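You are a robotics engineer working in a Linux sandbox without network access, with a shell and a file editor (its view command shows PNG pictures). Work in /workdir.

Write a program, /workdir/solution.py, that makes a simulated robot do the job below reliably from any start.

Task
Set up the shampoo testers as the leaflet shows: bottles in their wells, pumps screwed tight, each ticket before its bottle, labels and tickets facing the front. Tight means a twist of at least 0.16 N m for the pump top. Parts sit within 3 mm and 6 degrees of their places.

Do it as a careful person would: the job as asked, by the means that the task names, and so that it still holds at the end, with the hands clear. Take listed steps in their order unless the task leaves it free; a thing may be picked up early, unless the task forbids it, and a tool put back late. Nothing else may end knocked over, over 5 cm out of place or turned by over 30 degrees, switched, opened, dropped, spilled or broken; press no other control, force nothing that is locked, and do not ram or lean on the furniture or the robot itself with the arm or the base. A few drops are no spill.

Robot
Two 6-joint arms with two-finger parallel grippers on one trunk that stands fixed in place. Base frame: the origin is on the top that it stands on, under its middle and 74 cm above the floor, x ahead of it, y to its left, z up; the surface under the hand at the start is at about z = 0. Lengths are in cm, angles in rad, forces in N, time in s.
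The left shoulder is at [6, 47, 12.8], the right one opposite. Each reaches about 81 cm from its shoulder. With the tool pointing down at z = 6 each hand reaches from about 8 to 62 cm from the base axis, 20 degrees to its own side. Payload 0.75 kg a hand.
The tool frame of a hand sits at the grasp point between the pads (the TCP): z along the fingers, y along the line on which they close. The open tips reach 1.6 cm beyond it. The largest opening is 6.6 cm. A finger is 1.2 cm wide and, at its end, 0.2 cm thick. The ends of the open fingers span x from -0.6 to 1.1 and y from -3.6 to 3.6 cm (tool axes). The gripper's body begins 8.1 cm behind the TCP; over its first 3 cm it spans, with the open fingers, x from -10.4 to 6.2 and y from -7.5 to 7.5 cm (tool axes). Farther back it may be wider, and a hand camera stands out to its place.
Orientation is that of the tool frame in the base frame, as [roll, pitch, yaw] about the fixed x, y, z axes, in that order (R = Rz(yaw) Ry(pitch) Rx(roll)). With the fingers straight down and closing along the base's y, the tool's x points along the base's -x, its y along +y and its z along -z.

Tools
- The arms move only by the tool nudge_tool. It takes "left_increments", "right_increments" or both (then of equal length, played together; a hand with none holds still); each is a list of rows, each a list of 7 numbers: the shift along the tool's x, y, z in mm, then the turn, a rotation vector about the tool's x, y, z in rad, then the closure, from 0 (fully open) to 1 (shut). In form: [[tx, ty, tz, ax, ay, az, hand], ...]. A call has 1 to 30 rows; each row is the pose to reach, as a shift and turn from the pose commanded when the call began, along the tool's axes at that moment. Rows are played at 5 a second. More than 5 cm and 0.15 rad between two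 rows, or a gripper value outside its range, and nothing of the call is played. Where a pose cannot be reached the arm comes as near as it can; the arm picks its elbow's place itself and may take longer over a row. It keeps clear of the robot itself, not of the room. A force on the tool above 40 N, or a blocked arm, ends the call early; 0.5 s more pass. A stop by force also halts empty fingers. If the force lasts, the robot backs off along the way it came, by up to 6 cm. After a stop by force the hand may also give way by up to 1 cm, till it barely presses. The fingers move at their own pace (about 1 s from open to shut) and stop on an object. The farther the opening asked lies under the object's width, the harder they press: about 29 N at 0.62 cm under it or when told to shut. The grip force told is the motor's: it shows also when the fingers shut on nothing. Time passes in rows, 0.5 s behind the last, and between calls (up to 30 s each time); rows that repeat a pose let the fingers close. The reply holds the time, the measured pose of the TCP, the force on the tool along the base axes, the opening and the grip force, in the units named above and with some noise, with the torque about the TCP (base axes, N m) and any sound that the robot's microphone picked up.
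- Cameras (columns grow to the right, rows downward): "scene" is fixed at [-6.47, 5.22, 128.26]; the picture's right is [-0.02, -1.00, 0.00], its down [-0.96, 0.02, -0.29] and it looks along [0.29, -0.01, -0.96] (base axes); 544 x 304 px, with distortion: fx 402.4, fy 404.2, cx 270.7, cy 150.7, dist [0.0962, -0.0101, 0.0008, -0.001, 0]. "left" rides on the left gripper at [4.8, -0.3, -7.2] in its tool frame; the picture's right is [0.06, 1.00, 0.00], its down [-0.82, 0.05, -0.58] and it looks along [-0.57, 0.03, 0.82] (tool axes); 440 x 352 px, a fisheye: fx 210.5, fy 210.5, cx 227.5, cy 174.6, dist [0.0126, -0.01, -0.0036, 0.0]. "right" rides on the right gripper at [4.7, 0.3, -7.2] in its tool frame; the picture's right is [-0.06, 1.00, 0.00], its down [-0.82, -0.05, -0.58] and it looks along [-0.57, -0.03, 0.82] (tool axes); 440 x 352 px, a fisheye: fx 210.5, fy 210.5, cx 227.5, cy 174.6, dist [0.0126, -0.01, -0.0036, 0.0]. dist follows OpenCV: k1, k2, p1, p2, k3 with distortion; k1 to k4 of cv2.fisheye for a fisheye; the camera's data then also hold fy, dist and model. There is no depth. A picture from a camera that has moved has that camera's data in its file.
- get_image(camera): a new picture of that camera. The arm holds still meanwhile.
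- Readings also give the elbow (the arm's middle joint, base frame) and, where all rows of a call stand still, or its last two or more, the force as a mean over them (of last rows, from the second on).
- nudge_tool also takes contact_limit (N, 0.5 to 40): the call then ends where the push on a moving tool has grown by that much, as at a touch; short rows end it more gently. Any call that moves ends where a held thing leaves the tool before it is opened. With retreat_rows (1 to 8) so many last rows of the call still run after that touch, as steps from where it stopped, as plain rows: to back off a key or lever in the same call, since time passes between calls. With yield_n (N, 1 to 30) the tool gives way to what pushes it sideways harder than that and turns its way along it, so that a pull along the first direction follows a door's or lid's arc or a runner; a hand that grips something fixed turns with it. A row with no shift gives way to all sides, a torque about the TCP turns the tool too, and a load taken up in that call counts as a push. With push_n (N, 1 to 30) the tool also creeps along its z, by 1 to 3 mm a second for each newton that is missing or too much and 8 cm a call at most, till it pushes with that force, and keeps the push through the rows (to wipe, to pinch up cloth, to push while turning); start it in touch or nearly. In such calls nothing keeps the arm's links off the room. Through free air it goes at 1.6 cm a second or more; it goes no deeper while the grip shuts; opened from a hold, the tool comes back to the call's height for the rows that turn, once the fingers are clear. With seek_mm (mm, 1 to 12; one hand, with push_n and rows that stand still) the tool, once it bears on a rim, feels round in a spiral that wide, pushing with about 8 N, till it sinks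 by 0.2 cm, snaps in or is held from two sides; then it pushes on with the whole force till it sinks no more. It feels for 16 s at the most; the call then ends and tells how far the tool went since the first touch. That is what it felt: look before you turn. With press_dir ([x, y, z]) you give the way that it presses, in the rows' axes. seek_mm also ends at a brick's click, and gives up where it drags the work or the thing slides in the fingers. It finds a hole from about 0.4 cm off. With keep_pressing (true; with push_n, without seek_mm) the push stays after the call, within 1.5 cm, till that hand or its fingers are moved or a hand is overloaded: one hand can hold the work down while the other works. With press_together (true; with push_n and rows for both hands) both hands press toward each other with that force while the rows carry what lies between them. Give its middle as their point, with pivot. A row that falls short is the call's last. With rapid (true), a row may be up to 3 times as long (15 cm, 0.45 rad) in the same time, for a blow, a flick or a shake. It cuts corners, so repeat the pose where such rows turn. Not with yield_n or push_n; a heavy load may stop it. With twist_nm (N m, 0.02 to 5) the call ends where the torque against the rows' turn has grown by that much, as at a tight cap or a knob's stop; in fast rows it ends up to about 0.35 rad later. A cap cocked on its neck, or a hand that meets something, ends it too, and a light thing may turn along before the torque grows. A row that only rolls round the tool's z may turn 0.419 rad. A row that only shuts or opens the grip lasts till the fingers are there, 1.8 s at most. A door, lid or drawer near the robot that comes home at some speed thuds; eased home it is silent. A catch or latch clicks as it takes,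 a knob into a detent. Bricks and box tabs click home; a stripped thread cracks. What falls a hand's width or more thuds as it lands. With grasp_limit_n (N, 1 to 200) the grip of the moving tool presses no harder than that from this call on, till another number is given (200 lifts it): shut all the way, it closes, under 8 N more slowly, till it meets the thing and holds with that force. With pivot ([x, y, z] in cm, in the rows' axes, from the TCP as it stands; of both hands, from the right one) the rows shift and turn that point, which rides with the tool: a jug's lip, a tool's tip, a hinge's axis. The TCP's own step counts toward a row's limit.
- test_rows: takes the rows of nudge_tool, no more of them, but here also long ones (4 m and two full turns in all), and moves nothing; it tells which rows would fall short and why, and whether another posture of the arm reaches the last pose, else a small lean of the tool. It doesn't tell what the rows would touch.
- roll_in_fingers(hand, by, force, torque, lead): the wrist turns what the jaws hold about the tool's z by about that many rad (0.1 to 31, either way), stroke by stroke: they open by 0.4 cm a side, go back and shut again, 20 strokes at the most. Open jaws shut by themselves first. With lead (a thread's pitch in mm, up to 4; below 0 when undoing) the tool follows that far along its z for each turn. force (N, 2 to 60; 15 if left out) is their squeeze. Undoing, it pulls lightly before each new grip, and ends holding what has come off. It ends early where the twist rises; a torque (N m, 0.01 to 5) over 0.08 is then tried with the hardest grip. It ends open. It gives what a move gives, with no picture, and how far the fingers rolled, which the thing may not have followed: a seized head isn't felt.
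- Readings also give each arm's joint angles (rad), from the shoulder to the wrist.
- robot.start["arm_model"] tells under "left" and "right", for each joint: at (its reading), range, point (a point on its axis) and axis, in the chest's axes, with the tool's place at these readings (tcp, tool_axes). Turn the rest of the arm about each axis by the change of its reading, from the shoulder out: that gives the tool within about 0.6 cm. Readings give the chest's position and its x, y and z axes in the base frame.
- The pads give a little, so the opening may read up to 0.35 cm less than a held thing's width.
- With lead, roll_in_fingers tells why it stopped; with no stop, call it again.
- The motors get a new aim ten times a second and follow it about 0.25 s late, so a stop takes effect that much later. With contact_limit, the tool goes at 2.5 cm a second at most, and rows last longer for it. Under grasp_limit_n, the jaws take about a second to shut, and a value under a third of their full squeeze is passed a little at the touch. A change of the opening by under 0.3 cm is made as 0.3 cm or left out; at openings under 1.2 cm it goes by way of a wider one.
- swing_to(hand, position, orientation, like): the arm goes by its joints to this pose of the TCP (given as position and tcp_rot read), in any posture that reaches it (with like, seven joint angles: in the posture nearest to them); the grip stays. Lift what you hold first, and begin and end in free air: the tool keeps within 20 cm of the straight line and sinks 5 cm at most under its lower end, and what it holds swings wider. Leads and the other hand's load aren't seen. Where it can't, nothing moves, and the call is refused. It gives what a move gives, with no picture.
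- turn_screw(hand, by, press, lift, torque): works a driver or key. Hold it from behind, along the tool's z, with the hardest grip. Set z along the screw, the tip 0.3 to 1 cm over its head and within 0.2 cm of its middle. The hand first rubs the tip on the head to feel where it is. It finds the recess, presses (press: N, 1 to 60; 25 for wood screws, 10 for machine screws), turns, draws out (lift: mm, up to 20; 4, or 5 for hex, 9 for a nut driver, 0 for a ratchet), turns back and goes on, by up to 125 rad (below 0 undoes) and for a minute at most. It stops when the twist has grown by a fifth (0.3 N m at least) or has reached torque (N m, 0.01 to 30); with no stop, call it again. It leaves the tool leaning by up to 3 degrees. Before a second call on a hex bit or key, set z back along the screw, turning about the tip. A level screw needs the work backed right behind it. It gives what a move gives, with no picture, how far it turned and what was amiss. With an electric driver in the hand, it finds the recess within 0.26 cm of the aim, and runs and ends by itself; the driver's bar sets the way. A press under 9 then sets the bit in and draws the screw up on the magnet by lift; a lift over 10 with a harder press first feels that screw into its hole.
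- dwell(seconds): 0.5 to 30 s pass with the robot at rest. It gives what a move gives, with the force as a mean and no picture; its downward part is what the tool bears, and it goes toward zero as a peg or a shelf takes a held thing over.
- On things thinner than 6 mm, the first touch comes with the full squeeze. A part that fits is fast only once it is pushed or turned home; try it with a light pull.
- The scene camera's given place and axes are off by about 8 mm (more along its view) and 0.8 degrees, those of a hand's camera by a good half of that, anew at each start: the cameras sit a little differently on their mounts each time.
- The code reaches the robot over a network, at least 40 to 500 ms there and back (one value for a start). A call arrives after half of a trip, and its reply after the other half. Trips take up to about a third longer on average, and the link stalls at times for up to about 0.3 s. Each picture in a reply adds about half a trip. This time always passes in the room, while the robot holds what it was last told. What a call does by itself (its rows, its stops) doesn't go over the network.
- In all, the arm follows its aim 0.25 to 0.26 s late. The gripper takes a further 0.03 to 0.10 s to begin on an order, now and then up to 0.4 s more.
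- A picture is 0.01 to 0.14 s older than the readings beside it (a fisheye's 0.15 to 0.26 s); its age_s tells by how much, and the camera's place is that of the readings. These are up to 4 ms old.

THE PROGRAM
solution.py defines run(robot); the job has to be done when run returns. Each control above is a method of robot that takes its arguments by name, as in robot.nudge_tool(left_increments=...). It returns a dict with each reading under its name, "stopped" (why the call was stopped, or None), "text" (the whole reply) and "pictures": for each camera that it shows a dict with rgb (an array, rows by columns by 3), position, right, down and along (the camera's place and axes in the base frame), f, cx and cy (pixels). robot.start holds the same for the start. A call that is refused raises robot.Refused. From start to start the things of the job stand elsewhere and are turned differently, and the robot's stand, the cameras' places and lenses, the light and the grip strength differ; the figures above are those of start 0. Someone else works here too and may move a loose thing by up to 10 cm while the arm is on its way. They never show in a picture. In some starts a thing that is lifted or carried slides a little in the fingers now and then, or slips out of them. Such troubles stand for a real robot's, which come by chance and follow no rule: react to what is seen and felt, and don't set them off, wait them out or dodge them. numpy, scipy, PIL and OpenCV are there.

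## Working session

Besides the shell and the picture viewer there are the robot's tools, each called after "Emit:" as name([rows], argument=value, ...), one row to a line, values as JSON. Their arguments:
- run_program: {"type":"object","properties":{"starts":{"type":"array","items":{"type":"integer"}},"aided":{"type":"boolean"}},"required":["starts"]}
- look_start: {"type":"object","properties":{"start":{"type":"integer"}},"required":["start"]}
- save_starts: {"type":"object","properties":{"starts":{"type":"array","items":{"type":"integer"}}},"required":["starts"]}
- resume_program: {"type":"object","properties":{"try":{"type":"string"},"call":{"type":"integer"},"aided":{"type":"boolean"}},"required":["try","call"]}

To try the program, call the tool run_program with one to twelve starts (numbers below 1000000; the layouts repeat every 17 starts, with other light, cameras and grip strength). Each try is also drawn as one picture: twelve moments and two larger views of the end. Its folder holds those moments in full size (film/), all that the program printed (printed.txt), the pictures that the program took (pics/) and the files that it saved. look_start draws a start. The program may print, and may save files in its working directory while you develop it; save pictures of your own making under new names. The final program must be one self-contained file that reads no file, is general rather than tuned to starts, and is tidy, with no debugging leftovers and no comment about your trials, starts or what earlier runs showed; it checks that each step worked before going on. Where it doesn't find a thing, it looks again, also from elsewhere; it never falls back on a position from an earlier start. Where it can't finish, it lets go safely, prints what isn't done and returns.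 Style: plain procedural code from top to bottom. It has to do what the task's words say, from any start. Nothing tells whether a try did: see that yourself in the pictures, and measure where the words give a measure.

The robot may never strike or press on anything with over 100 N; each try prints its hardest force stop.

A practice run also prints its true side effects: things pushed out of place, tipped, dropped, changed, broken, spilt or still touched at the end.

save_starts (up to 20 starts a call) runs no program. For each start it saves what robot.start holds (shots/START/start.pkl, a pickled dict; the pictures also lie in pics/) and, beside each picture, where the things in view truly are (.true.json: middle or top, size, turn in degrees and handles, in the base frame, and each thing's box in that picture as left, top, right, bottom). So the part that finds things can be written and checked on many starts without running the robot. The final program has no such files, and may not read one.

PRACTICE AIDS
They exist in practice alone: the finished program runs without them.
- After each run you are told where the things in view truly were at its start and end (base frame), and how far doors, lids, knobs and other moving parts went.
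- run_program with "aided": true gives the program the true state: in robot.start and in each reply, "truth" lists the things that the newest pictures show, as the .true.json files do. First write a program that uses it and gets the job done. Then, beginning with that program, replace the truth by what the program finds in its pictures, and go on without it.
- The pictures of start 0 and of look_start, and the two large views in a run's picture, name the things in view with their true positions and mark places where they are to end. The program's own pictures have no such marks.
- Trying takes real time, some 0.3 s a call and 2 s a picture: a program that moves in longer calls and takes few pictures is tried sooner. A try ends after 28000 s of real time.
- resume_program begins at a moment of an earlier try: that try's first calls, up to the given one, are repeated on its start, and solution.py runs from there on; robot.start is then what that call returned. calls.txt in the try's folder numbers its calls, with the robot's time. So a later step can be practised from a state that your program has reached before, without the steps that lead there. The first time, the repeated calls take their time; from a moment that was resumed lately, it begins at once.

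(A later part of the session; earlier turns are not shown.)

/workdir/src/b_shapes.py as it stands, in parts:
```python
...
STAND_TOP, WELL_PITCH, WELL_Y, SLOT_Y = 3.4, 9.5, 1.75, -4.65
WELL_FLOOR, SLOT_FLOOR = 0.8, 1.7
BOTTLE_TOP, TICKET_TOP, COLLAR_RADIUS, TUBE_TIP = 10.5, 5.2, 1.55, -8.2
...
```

```bash
cd /workdir; sed -i 's/WELL_FLOOR, SLOT_FLOOR = 0.8, 1.7/WELL_FLOOR, SLOT_FLOOR = 0.8, 1.6/' src/b_shapes.py; git add -A src >/dev/null; git commit -qm "finder and executor" ; cut -c1-190 runs/028_start17/printed.txt | head -112 | grep -v "find .* -> True"; ls runs/028_start17
```

```text
   4     8  explore 
  44    92   read_leaflet  -> ('fig', 'olive', 'almond') 
  44    92   study fig bottle
  44    92   study olive bottle
  44    92   study almond bottle
  44    92   study fig ticket
  44    92   study olive ticket
  44    92   study almond ticket
  44    92   study pump 1
  47   118    look#0 stand:76/138 pump 1:82/58 
  51   128    look#1 stand:72/100 pump 1:71/71 
  51   128   study pump 2
  54   137    look#2 stand:71/118 pump 2:73/73~0.1,3 
  57   144    look#3 stand:70/139 pump 2:78/70~0.2,20 
  57   144   study pump 3
  60   155    look#4 pump 3:62/67 
  65   172    look#5 stand:83/108 pump 3:88/64 
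  65   172  checkpoint explored
  65   172  put_in_place fig bottle stand
  65   172   plan_move fig bottle -> <left tilt0 w4.3 c0.0 final> 
  65   172   pick_up fig bottle <left tilt0 w4.3 c0.0 final>
  70   188    look#6 stand:93/218 fig bott:77/91 
  73   192    look#7 stand:95/205 fig bott:68/101 
  78   199    look#8 stand:97/95 fig bott:71/87 
  78   199   put_down fig bottle <left tilt0 w4.3 c0.0 final>
  81   204    look#9 fig bott:75/86 stand:96/163 est[-9.75 1.68 4.40 yaw0 tilt0] true[-9.61 1.80 foot4.2 yaw-0 tilt1]
  85   209    settle 0.27 [ 0.11 -0.04  0.25]
  87   210    look#10 fig bott:76/86 stand:89/168 est[-9.62 1.72 3.69 yaw-0 tilt0] true[-9.41 1.81 foot3.5 yaw-1 tilt1]
  91   215    settle 0.29 [-0.05 -0.06  0.28]
  93   217    lower fig bottle <left tilt0 w4.3 c0.0 final> -> False 
  93   217    feel_in left
  98   241    look#11 stand:88/246 fig bott:89/73~0.8,1 est[-9.86 1.87 1.01 yaw-0 tilt0] true[-9.51 1.90 foot0.8 yaw-1 tilt0]
  98   241   plan_move fig bottle -> <left tilt0 w4.3 c0.0 final> 
  98   241   pick_up fig bottle <left tilt0 w4.3 c0.0 final>
 102   245    look#12 stand:90/260 fig bott:89/73 est[-9.83 1.83 1.02 yaw-0 tilt0] true[-9.51 1.90 foot0.8 yaw-1 tilt0]
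 105   251    settle 0.74 [ 0.37  0.4  -0.51]
 107   252    look#13 stand:91/259 fig bott:86/83 est[-9.78 1.81 1.00 yaw-0 tilt0] true[-9.51 1.90 foot0.8 yaw-1 tilt0]
 110   257    settle 0.30 [ 0.24  0.17 -0.05]
 114   262    look#14 stand:91/171 fig bott:78/86~0.2,1 est[-9.67 1.71 4.37 yaw-1 tilt0] true[-9.51 1.80 foot4.2 yaw-1 tilt0]
 114   262   put_down fig bottle <left tilt0 w4.3 c0.0 final>
 117   265    look#15 fig bott:80/86 stand:92/171 est[-9.45 1.81 4.46 yaw-0 tilt0] true[-9.31 1.92 foot4.2 yaw-1 tilt0]
 123   271    look#16 fig bott:80/86 stand:92/171 est[-9.48 1.88 3.93 yaw0 tilt0] true[-9.32 2.02 foot3.7 yaw-0 tilt0]
 128   279    lower fig bottle <left tilt0 w4.3 c0.0 final> -> True 
 132   284    look#17 stand:94/284 fig bott:94/75 est[-9.46 1.90 0.99 yaw0 tilt0] true[-9.32 2.02 foot0.8 yaw-1 tilt0]
 132   284  put_in_place olive bottle stand
 132   284   plan_move olive bottle -> <left tilt15 w4.3 c0.1 final> 
 132   284   pick_up olive bottle <left tilt15 w4.3 c0.1 final>
 136   292    look#18 olive bo:82/99 
 139   296    settle 0.21 [-0.04 -0.   -0.21]
 141   298    look#19 olive bo:71/117 
 144   302    settle 0.22 [ 0.04  0.16 -0.15]
 148   307    look#20 olive bo:77/100 
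 148   307   put_down olive bottle <left tilt15 w4.3 c0.1 final>
 151   314    look#21 olive bo:83/100 stand:85/120 est[-0.07 1.85 4.14 yaw-0 tilt0] true[0.10 1.91 foot4.0 yaw-1 tilt1]
 156   319    look#22 olive bo:83/100 stand:85/123 est[0.04 1.76 3.93 yaw-0 tilt0] true[0.21 1.81 foot3.8 yaw-1 tilt1]
 159   325    lower olive bottle <left tilt15 w4.3 c0.1 final> -> False 
 159   325    feel_in left
 164   347    look#23 stand:83/178 olive bo:72/76~1.0,3 est[-0.50 1.98 0.93 yaw1 tilt2] true[0.01 1.80 foot0.8 yaw-2 tilt0]
 164   347   plan_move olive bottle -> <left tilt15 w4.3 c0.1 final> 
 164   347   pick_up olive bottle <left tilt15 w4.3 c0.1 final>
 168   352    look#24 stand:86/178 olive bo:95/78~0.4,3 est[-0.19 1.79 0.99 yaw-1 tilt0] true[0.01 1.80 foot0.8 yaw-2 tilt0]
 171   358    settle 0.70 [ 0.41  0.49 -0.29]
 173   359    look#25 stand:82/169 olive bo:84/95 est[-0.14 1.77 0.97 yaw-1 tilt0] true[0.01 1.80 foot0.8 yaw-2 tilt0]
 176   363    settle 0.20 [ 0.11  0.15 -0.09]
 180   368    look#26 stand:86/119 olive bo:84/102~0.2,1 est[-0.06 1.85 4.25 yaw-1 tilt0] true[0.10 1.91 foot4.1 yaw-1 tilt0]
 180   368   put_down olive bottle <left tilt15 w4.3 c0.1 final>
 183   371    look#27 olive bo:85/102 stand:85/119 est[-0.14 1.78 4.18 yaw-0 tilt0] true[0.01 1.80 foot4.0 yaw-1 tilt1]
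 187   376    settle 0.34 [ 0.   -0.07  0.33]
 189   377    look#28 olive bo:86/101 stand:85/122 est[0.10 1.65 3.57 yaw0 tilt0] true[0.21 1.71 foot3.4 yaw-0 tilt1]
 198   390    lower olive bottle <left tilt15 w4.3 c0.1 final> -> True 
 202   395    look#29 stand:80/197 olive bo:95/83~0.3,0 est[0.06 1.81 0.95 yaw0 tilt0] true[0.10 1.91 foot0.8 yaw-0 tilt0]
 202   395  put_in_place almond bottle stand
 202   395   plan_move almond bottle -> <left tilt0 w4.3 c1.2 [21. 18.]> 
 202   395   pick_up almond bottle <left tilt0 w4.3 c1.2 [21. 18.]>
 207   406    look#30 stand:85/71 almond b:87/91 
 210   411    settle 0.51 [-0.33 -0.08  0.38]
 212   412    look#31 almond b:81/103 
 215   417    settle 0.24 [-0.1  -0.11  0.19]
 219   422    look#32 almond b:69/88 
 219   422   put_down almond bottle <left tilt0 w4.3 c1.2 [21. 18.]>
 222   427    look#33 almond b:77/88 
 228   433    look#34 almond b:71/88 
 237   445    lower almond bottle <left tilt0 w4.3 c1.2 [21. 18.]> -> True 
 241   450    look#35 almond b:92/91~0.2,0 
 241   450   plan_move almond bottle -> <right tilt30 w4.3 c0.2 final> 
 241   450   pick_up almond bottle <right tilt30 w4.3 c0.2 final>
 246   463    look#36 almond b:83/156 
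 250   468    look#37 almond b:86/177 
 253   472    settle 0.25 [0.19 0.09 0.14]
 257   477    look#38 almond b:73/126~0.3,1 
 257   477   put_down almond bottle <right tilt30 w4.3 c0.2 final>
 260   485    look#39 almond b:76/126 stand:85/100 est[9.33 1.55 4.22 yaw-0 tilt0] true[9.42 1.70 foot4.1 yaw-0 tilt1]
 266   491    look#40 almond b:77/126 stand:84/102 est[9.47 1.71 3.84 yaw1 tilt0] true[9.62 1.81 foot3.8 yaw-0 tilt1]
 275   504    lower almond bottle <right tilt30 w4.3 c0.2 final> -> True 
 279   509    look#41 stand:89/126 almond b:90/132 est[9.34 1.81 0.97 yaw-0 tilt1] true[9.42 1.80 foot0.8 yaw-1 tilt0]
 279   509  checkpoint bottles
 279   509  put_in_place fig ticket stand
 279   509   plan_move fig ticket -> <left tilt0 w0.3 c0.0 final> 
 279   509   pick_up fig ticket <left tilt0 w0.3 c0.0 final>
 284   522    look#42 stand:91/152 fig tick:96/29 
 287   527    settle 0.44 [-0.06 -0.36 -0.24]
calls.txt
cp_bottles.pkl
cp_explored.pkl
film
film.png
log.pkl
pics
printed.txt
solution.pybash: git: command not found
bash: git: command not found
```

View /workdir/runs/028_start17/film.png

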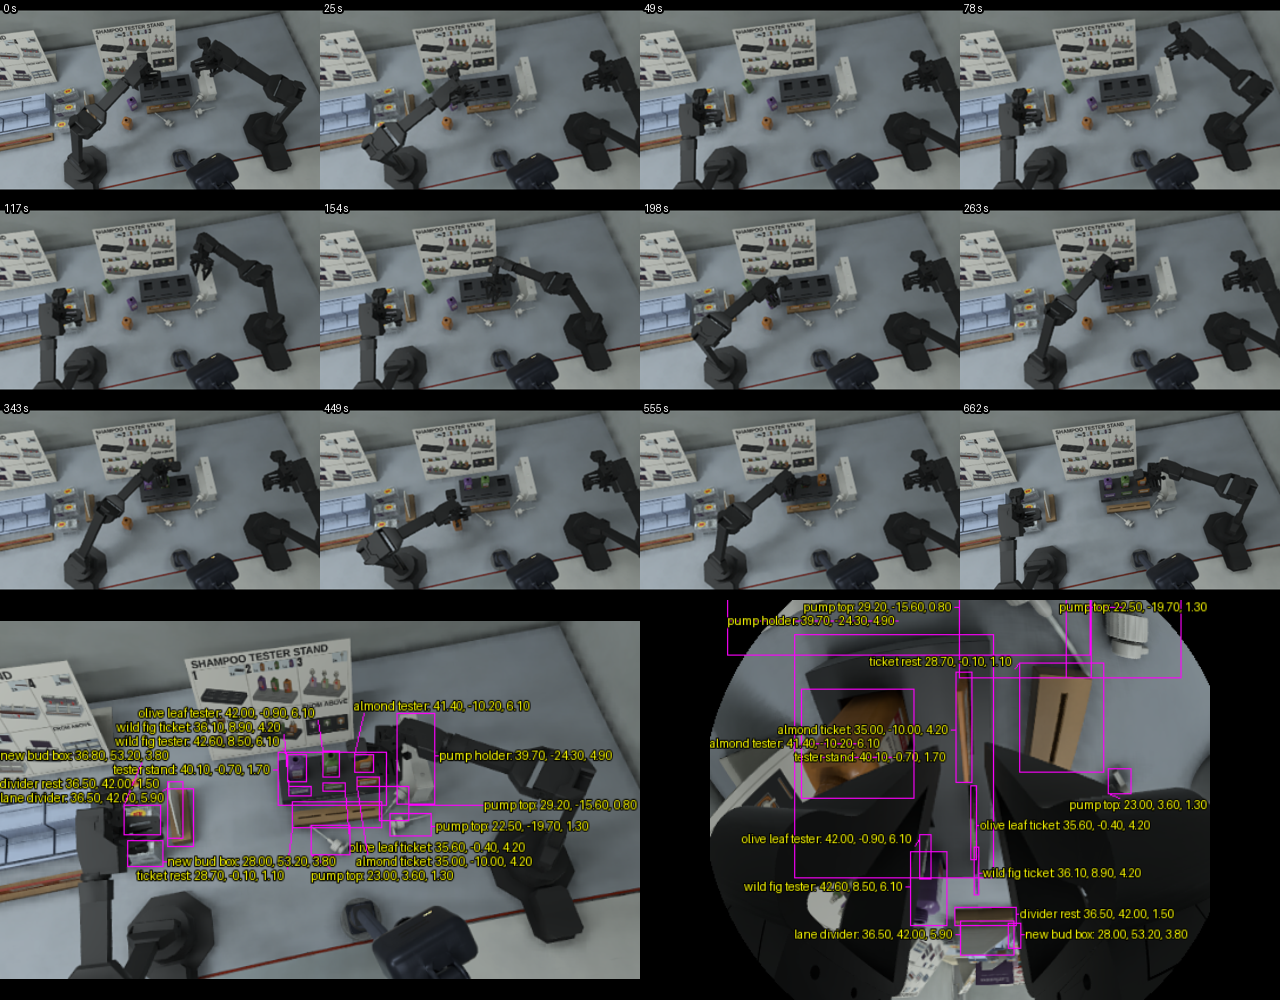

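```bash
cd /workdir; ls; wc -l src/*.py
```

```text
__pycache__
dbg.py
dev.py
exp.py
exp2.py
harness.py
lib.py
montage.py
pics
runs
shots
show.py
showlog.py
solution.py
src
start0
sv.py
t1.py
t10.py
t11.py
t12.py
t13.py
t14.py
t15.py
t16.py
t17.py
t18.py
t19.py
t2.py
t20.py
t21.py
t22.py
t3.py
t4.py
t5.py
t6.py
t7.py
t8.py
t9.py
tmp
truth.py
vis0.py
   92 src/a_geo.py
  133 src/b_shapes.py
   82 src/c_arm.py
  157 src/d_belief.py
  255 src/e_match.py
  164 src/f_room.py
  132 src/g_move.py
  170 src/h_plan.py
  125 src/i_find.py
  175 src/j_things.py
  170 src/k_look.py
  147 src/l_handle.py
 1802 total
```

```bash
cd /workdir; cat src/a_geo.py src/b_shapes.py src/c_arm.py
```

```text
from itertools import permutations

import cv2
import numpy as np
from scipy.spatial.transform import Rotation

inv = np.linalg.inv
norm = np.linalg.norm
rad = np.radians


# ---------------------------------------------------------------- poses

def rx(a):
    c, s = np.cos(a), np.sin(a)
    return np.array([[1, 0, 0], [0, c, -s], [0, s, c]])


def ry(a):
    c, s = np.cos(a), np.sin(a)
    return np.array([[c, 0, s], [0, 1, 0], [-s, 0, c]])


def rz(a):
    c, s = np.cos(a), np.sin(a)
    return np.array([[c, -s, 0], [s, c, 0], [0, 0, 1]])


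def pose(R=np.eye(3), p=(0, 0, 0)):
    T = np.eye(4)
    T[:3, :3], T[:3, 3] = R, p
    return T


def shift(x=0, y=0, z=0):
    return pose(p=(x, y, z))


def flat_pose(x, y, yaw, z=0):
    return pose(rz(yaw), (x, y, z))


def apply(T, points):
    return np.asarray(points, float) @ T[:3, :3].T + T[:3, 3]


def turn(vector):
    return cv2.Rodrigues(np.asarray(vector, float))[0]


def turn_of(R):
    return Rotation.from_matrix(R[:3, :3]).as_rotvec()


def yaw_of(T):
    return np.arctan2(T[1, 0], T[0, 0])


def wrap(a):
    return (a + np.pi) % (2 * np.pi) - np.pi


def unit(v):
    return v / (norm(v, axis=-1, keepdims=True) + 1e-12)


def step_pose(v):
    """The pose for six numbers: a shift and a rotation vector."""
    return pose(turn(v[3:]), v[:3])


def pose_step(T):
    return np.r_[T[:3, 3], turn_of(T)]


def adjoint(T):
    """Turns a small step in the frame T into one in the base frame."""
    A = np.zeros((6, 6))
    A[:3, :3] = A[3:, 3:] = T[:3, :3]
    A[:3, 3:] = np.cross(T[:3, 3], T[:3, :3].T).T
    return A


def between(A, B, s):
    return pose(A[:3, :3] @ turn(s * turn_of(A[:3, :3].T @ B[:3, :3])),
                A[:3, 3] + s * (B[:3, 3] - A[:3, 3]))


def apart(A, B):
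    """Distance and angle between two poses."""
    cos = (np.trace(A[:3, :3].T @ B[:3, :3]) - 1) / 2
    return norm(A[:3, 3] - B[:3, 3]), np.arccos(np.clip(cos, -1, 1))


# ---------------------------------------------------------------- shapes (cm)
# A shape is a set of convex solids and of outlines marked on their faces. Each edge carries
# the change of colour that is met on crossing it inwards. The front of a thing is its -y.

LIGHTER = np.ones(3) / 3
DARKER = -LIGHTER
WHITER = LIGHTER + [1, 0, -1]
HUES = {'fig': np.array([.4, -1, .6]), 'olive': np.array([-.2, 1, -.8]),
        'almond': np.array([.8, 0, -.8])}

STAND_TOP, WELL_PITCH, WELL_Y, SLOT_Y = 3.4, 9.5, 1.75, -4.65
WELL_FLOOR, SLOT_FLOOR = 0.8, 1.6
BOTTLE_TOP, TICKET_TOP, COLLAR_RADIUS, TUBE_TIP = 10.5, 5.2, 1.55, -8.2
REST_PITCH, REST_FLOOR = 7.5, 0.5


def ring(hx, hy, r, z, x=0, y=0, n=6):
    """Corners of a level rectangle of these half sizes, rounded with the radius r."""
    angle = (np.arange(4)[:, None] + (np.arange(n) + .5) / n).ravel() * np.pi / 2
    sx, sy = np.repeat([1, -1, -1, 1], n), np.repeat([1, 1, -1, -1], n)
    return np.c_[x + sx * (hx - r) + r * np.cos(angle), y + sy * (hy - r) + r * np.sin(angle),
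                 np.full(4 * n, z)]


def circle(r, z, x=0, y=0):
    return ring(r, r, r, z, x, y)


def rectangle(hx, hy, z, x=0, y=0):
    return ring(hx, hy, 0, z, x, y, 1)


def edge_samples(a, b, face1, face2, inward, contrast, marked, spacing):
    length = norm(b - a, axis=1)
    count = np.maximum(1, np.round(length / spacing)).astype(int)
    i = np.repeat(np.arange(len(a)), count)
    along = (np.arange(len(i)) - (np.cumsum(count) - count)[i] + .5) / count[i]
    return dict(point=a[i] + (b - a)[i] * along[:, None], tangent=unit(b - a)[i],
                face1=face1[i], face2=face2[i], inward=inward[i], length=(length / count)[i],
                contrast=np.tile(contrast, (len(i), 1)), marked=np.full(len(i), marked))


def solid(rings, contrast, T=np.eye(4), spacing=0.3):
    """A convex solid through a stack of rings."""
    def rows(*arrays):
        return np.concatenate([a.reshape(-1, 3) for a in arrays])

    V = apply(T, np.array(rings))
    W = np.roll(V, -1, 1)
    sides = unit(np.cross(W[1:] - V[:-1], V[1:] - W[:-1]))
    cap = np.tile(T[:3, 2], (1, V.shape[1], 1))
    faces = np.concatenate([-cap, sides, cap])
    face1, face2 = rows(faces[:-1], np.roll(sides, 1, 1)), rows(faces[1:], sides)
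    normals = rows(sides, -T[:3, 2], T[:3, 2])
    corners = rows(np.array(rings))
    low, high = corners.min(0), corners.max(0)
    rounding = (high[:2].sum() - corners[:, :2].sum(1).max()) / (2 - np.sqrt(2))
    return dict(edges=edge_samples(rows(V, V[:-1]), rows(W, V[1:]), face1, face2,
                                   -unit(face1 + face2), contrast, False, spacing),
                planes=np.c_[normals, (rows(V) @ normals.T).max(0)],
                box=(T @ shift(*(low + high) / 2), (high - low) / 2, rounding))


def block(hx, hy, bottom, top, contrast, x=0, y=0, spacing=0.4):
    return solid([rectangle(hx, hy, z, x, y) for z in (bottom, top)], contrast, spacing=spacing)


def marking(outline, contrast, T=np.eye(4), spacing=0.3):
    """An outline on a face, such as the rim of a hole or of a label."""
    V = apply(T, outline)
    W = np.roll(V, -1, 0)
    face = np.tile(T[:3, 2], (len(V), 1))
    return dict(edges=edge_samples(V, W, face, face, unit(np.cross(face, W - V)), contrast,
                                   True, spacing))


def shape(parts):
    out = {key: np.concatenate([p['edges'][key] for p in parts]) for key in parts[0]['edges']}
    out['solids'] = [p['planes'] for p in parts if 'planes' in p]
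    out['boxes'] = [p['box'] for p in parts if 'box' in p]
    out['middle'] = (out['point'].min(0) + out['point'].max(0)) / 2
    out['radius'] = norm(out['point'] - out['middle'], axis=1).max()
    return out


def front_face(y):
    return pose(rx(np.pi / 2), (0, y, 0))


LEAFLET_FACE = pose(rx(rad(62)), (0, -9.65, 0))


def make_shapes():
    places = (-1, 0, 1)
    shapes = {
        'stand': shape(
            [block(14.5, 6.2, 0, STAND_TOP, DARKER)]
            + [marking(rectangle(2.36, 2.36, STAND_TOP, k * WELL_PITCH, WELL_Y), DARKER)
               for k in places]
            + [marking(rectangle(3.16, .24, STAND_TOP, k * WELL_PITCH, SLOT_Y), DARKER)
               for k in places]),
        'rest': shape([block(12, 1.97, 0, 2.2, HUES['almond'])]),
        'holder': shape(
            [block(4, 11.4, 0, .4, WHITER), block(2.2, 11.4, 9.4, 9.8, WHITER)]
            + [block(2.2, .2, .4, 9.4, WHITER, y=y) for y in (-11.2, 11.2)]
            + [marking(circle(.6, 9.8, y=k * 7.55), DARKER) for k in places]),
        'leaflet': shape([solid([rectangle(21, 15, z, y=15) for z in (-.2, 0)], WHITER,
                                LEAFLET_FACE, spacing=1)])}
    pump = [solid([circle(.12, TUBE_TIP), circle(.2, -8.05), circle(.2, -2)], WHITER),
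            solid([circle(.2, -2.1), circle(.46, -1.5), circle(.46, .05)], WHITER),
            solid([circle(COLLAR_RADIUS, 0), circle(COLLAR_RADIUS, 1.75), circle(1.43, 1.87)],
                  WHITER),
            solid([circle(1.15, 2.27), circle(1.15, 3.1), circle(.95, 3.3)], WHITER),
            solid([ring(.3, .28, .15, z, n=3) for z in (1, 2.95)], WHITER,
                  pose(rx(np.pi / 2), (0, 0, 2.9)))]
    shapes.update({'pump': shape(pump), 'pump axis': shape(pump[:-1]), 'nozzle': shape(pump[-1:])})
    for name, hue in HUES.items():
        bottle = [solid([ring(2.05, 2.05, .87, 0), ring(2.16, 2.16, .97, .15),
                         ring(2.16, 2.16, .97, 8.55), ring(2.08, 2.08, 1.05, 8.71),
                         ring(1.2, 1.2, 1.15, 9.65)], hue),
                  solid([circle(1.09, 9.4), circle(1.09, BOTTLE_TOP)], hue),
                  marking(circle(.75, BOTTLE_TOP), DARKER),
                  marking(rectangle(1.41, 2.75, 0, y=5.65), -hue, front_face(-2.17))]
        ticket = [block(3, .15, 0, TICKET_TOP, hue, spacing=.2),
                  marking(rectangle(2.35, 1.03, 0, y=3.48), -hue, front_face(-.16))]
        shapes[name + ' bottle'], shapes[name + ' body'] = shape(bottle), shape(bottle[:-1])
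        shapes[name + ' ticket'], shapes[name + ' card'] = shape(ticket), shape(ticket[:-1])
    return shapes


SHAPES = make_shapes()


# ---------------------------------------------------------------- the arms' geometry
# Joints: waist, shoulder, elbow, forearm roll, wrist pitch, wrist roll. The left arm mirrors
# the right one. Only postures with the elbow up and a positive wrist pitch are used.

MIRROR = {'left': -1, 'right': 1}
OTHER = {'left': 'right', 'right': 'left'}
SHOULDER = {'left': np.array([6, 47, 12.8]), 'right': np.array([6, -47, 12.8])}
UPPER_ARM, FOREARM, WRIST_TO_TCP, ELBOW_KINK = 30.594, 30.0, 19.98, 0.1974
JOINT_LOW = np.array([-1.0, -1.6, 0.38, -2.75, 0.22, -2.8])
JOINT_HIGH = np.array([2.2, 1.15, 2.95, 2.75, 2.1, 2.8])
FULL_OPENING = 6.6
DOWN = ry(np.pi)

# A finger from tip to root: z, half width along x, thickness along y.
FINGER = np.array([[1.6, .55, .25], [-1, 1.35, 1.3], [-4.3, 2.7, 2.45], [-5.6, 2.7, 2.6],
                   [-8, 2, 2.6]])
# Spheres (x, y, z, radius) that fill a finger, and the rest of the hand.
FINGER_SPHERES = np.array([[s * x, y, z, r] for s in (-1, 1) for x, y, z, r in [
    (.4, .12, 1.45, .17), (.48, .25, .85, .28), (.55, .42, .15, .42), (.68, .62, -.8, .62),
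    (.95, .85, -2, .85), (1.3, 1.15, -3.5, 1.12), (1.5, 1.35, -5.2, 1.28), (.9, 1.4, -7, 1.3)]])
HAND_SPHERES = np.array(
    [[x, y, -9.1, 1.5] for x in (-.8, .8) for y in np.linspace(-6.3, 6.3, 7)]
    + [[5.2, 0, -7.7, 1.3], [3.3, 0, -8.7, .8], [-1, 0, -11.5, 3.5], [-6, 0, -12.5, 2],
       [-10.4, 0, -11.7, 3.3], [0, 0, -15.5, 4.8], [0, 0, -20, 5.2]])


def links(side, q):
    """The tool's pose, the joints' axes and a point on each axis."""
    m = MIRROR[side]
    waist = rz(m * q[0])
    elbow = SHOULDER[side] + UPPER_ARM * waist @ ry(q[1] + ELBOW_KINK)[:, 2]
    forearm = waist @ ry(q[1] + q[2])
    wrist = elbow + FOREARM * forearm[:, 2]
    rolled = forearm @ rz(m * q[3])
    R = rolled @ ry(q[4]) @ rz(m * q[5])
    axes = np.array([[0, 0, m], waist[:, 1], waist[:, 1], m * forearm[:, 2], rolled[:, 1],
                     m * R[:, 2]])
    points = np.array([SHOULDER[side], SHOULDER[side], elbow, wrist, wrist, wrist])
    return pose(R, wrist + WRIST_TO_TCP * R[:, 2]), axes, points


def forward(side, q):
    return links(side, q)[0]


def inverse(side, T):
    """The joint angles for a pose of the tool; not-a-number where it is out of reach."""
    m = MIRROR[side]
    wrist = T[:3, 3] - WRIST_TO_TCP * T[:3, 2] - SHOULDER[side]
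    cos = (wrist @ wrist - UPPER_ARM ** 2 - FOREARM ** 2) / (2 * UPPER_ARM * FOREARM)
    if abs(cos) > 1:
        return np.full(6, np.nan)
    bend, waist = np.arccos(cos), np.arctan2(wrist[1], wrist[0])
    lean = (np.arctan2(np.hypot(wrist[0], wrist[1]), wrist[2])
            - np.arctan2(FOREARM * np.sin(bend), UPPER_ARM + FOREARM * cos))
    M = (rz(waist) @ ry(lean + bend)).T @ T[:3, :3]
    return np.array([m * waist, lean - ELBOW_KINK, bend + ELBOW_KINK,
                     m * np.arctan2(M[1, 2], M[0, 2]), np.arccos(np.clip(M[2, 2], -1, 1)),
                     m * np.arctan2(M[2, 1], -M[2, 0])])


def joint_room(q):
    """How far the nearest joint is from the end of its range; below 0 if out of reach."""
    return -1 if np.isnan(q[0]) else np.minimum(q - JOINT_LOW, JOINT_HIGH - q).min()


def hand_spheres(T, opening):
    """Spheres that fill the fingers and the rest of the hand, in this order."""
    finger = FINGER_SPHERES + [0, opening / 2, 0, 0]
    hand = np.concatenate([finger, finger * [1, -1, 1, 1], HAND_SPHERES])
    hand[:, :3] = apply(T, hand[:, :3])
    return hand


def arm_spheres(side, q, opening):
    T, _, points = links(side, q)
    along = np.arange(5)[:, None] / 5
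    arm = np.concatenate([points[k] + along * (points[k + 1] - points[k]) for k in (2, 1)])
    radii = [6.5, 5, 3.5, 3.5, 4, 7, 4, 4, 4, 4.5]
    return np.concatenate([hand_spheres(T, opening), np.column_stack([arm, radii])])
```

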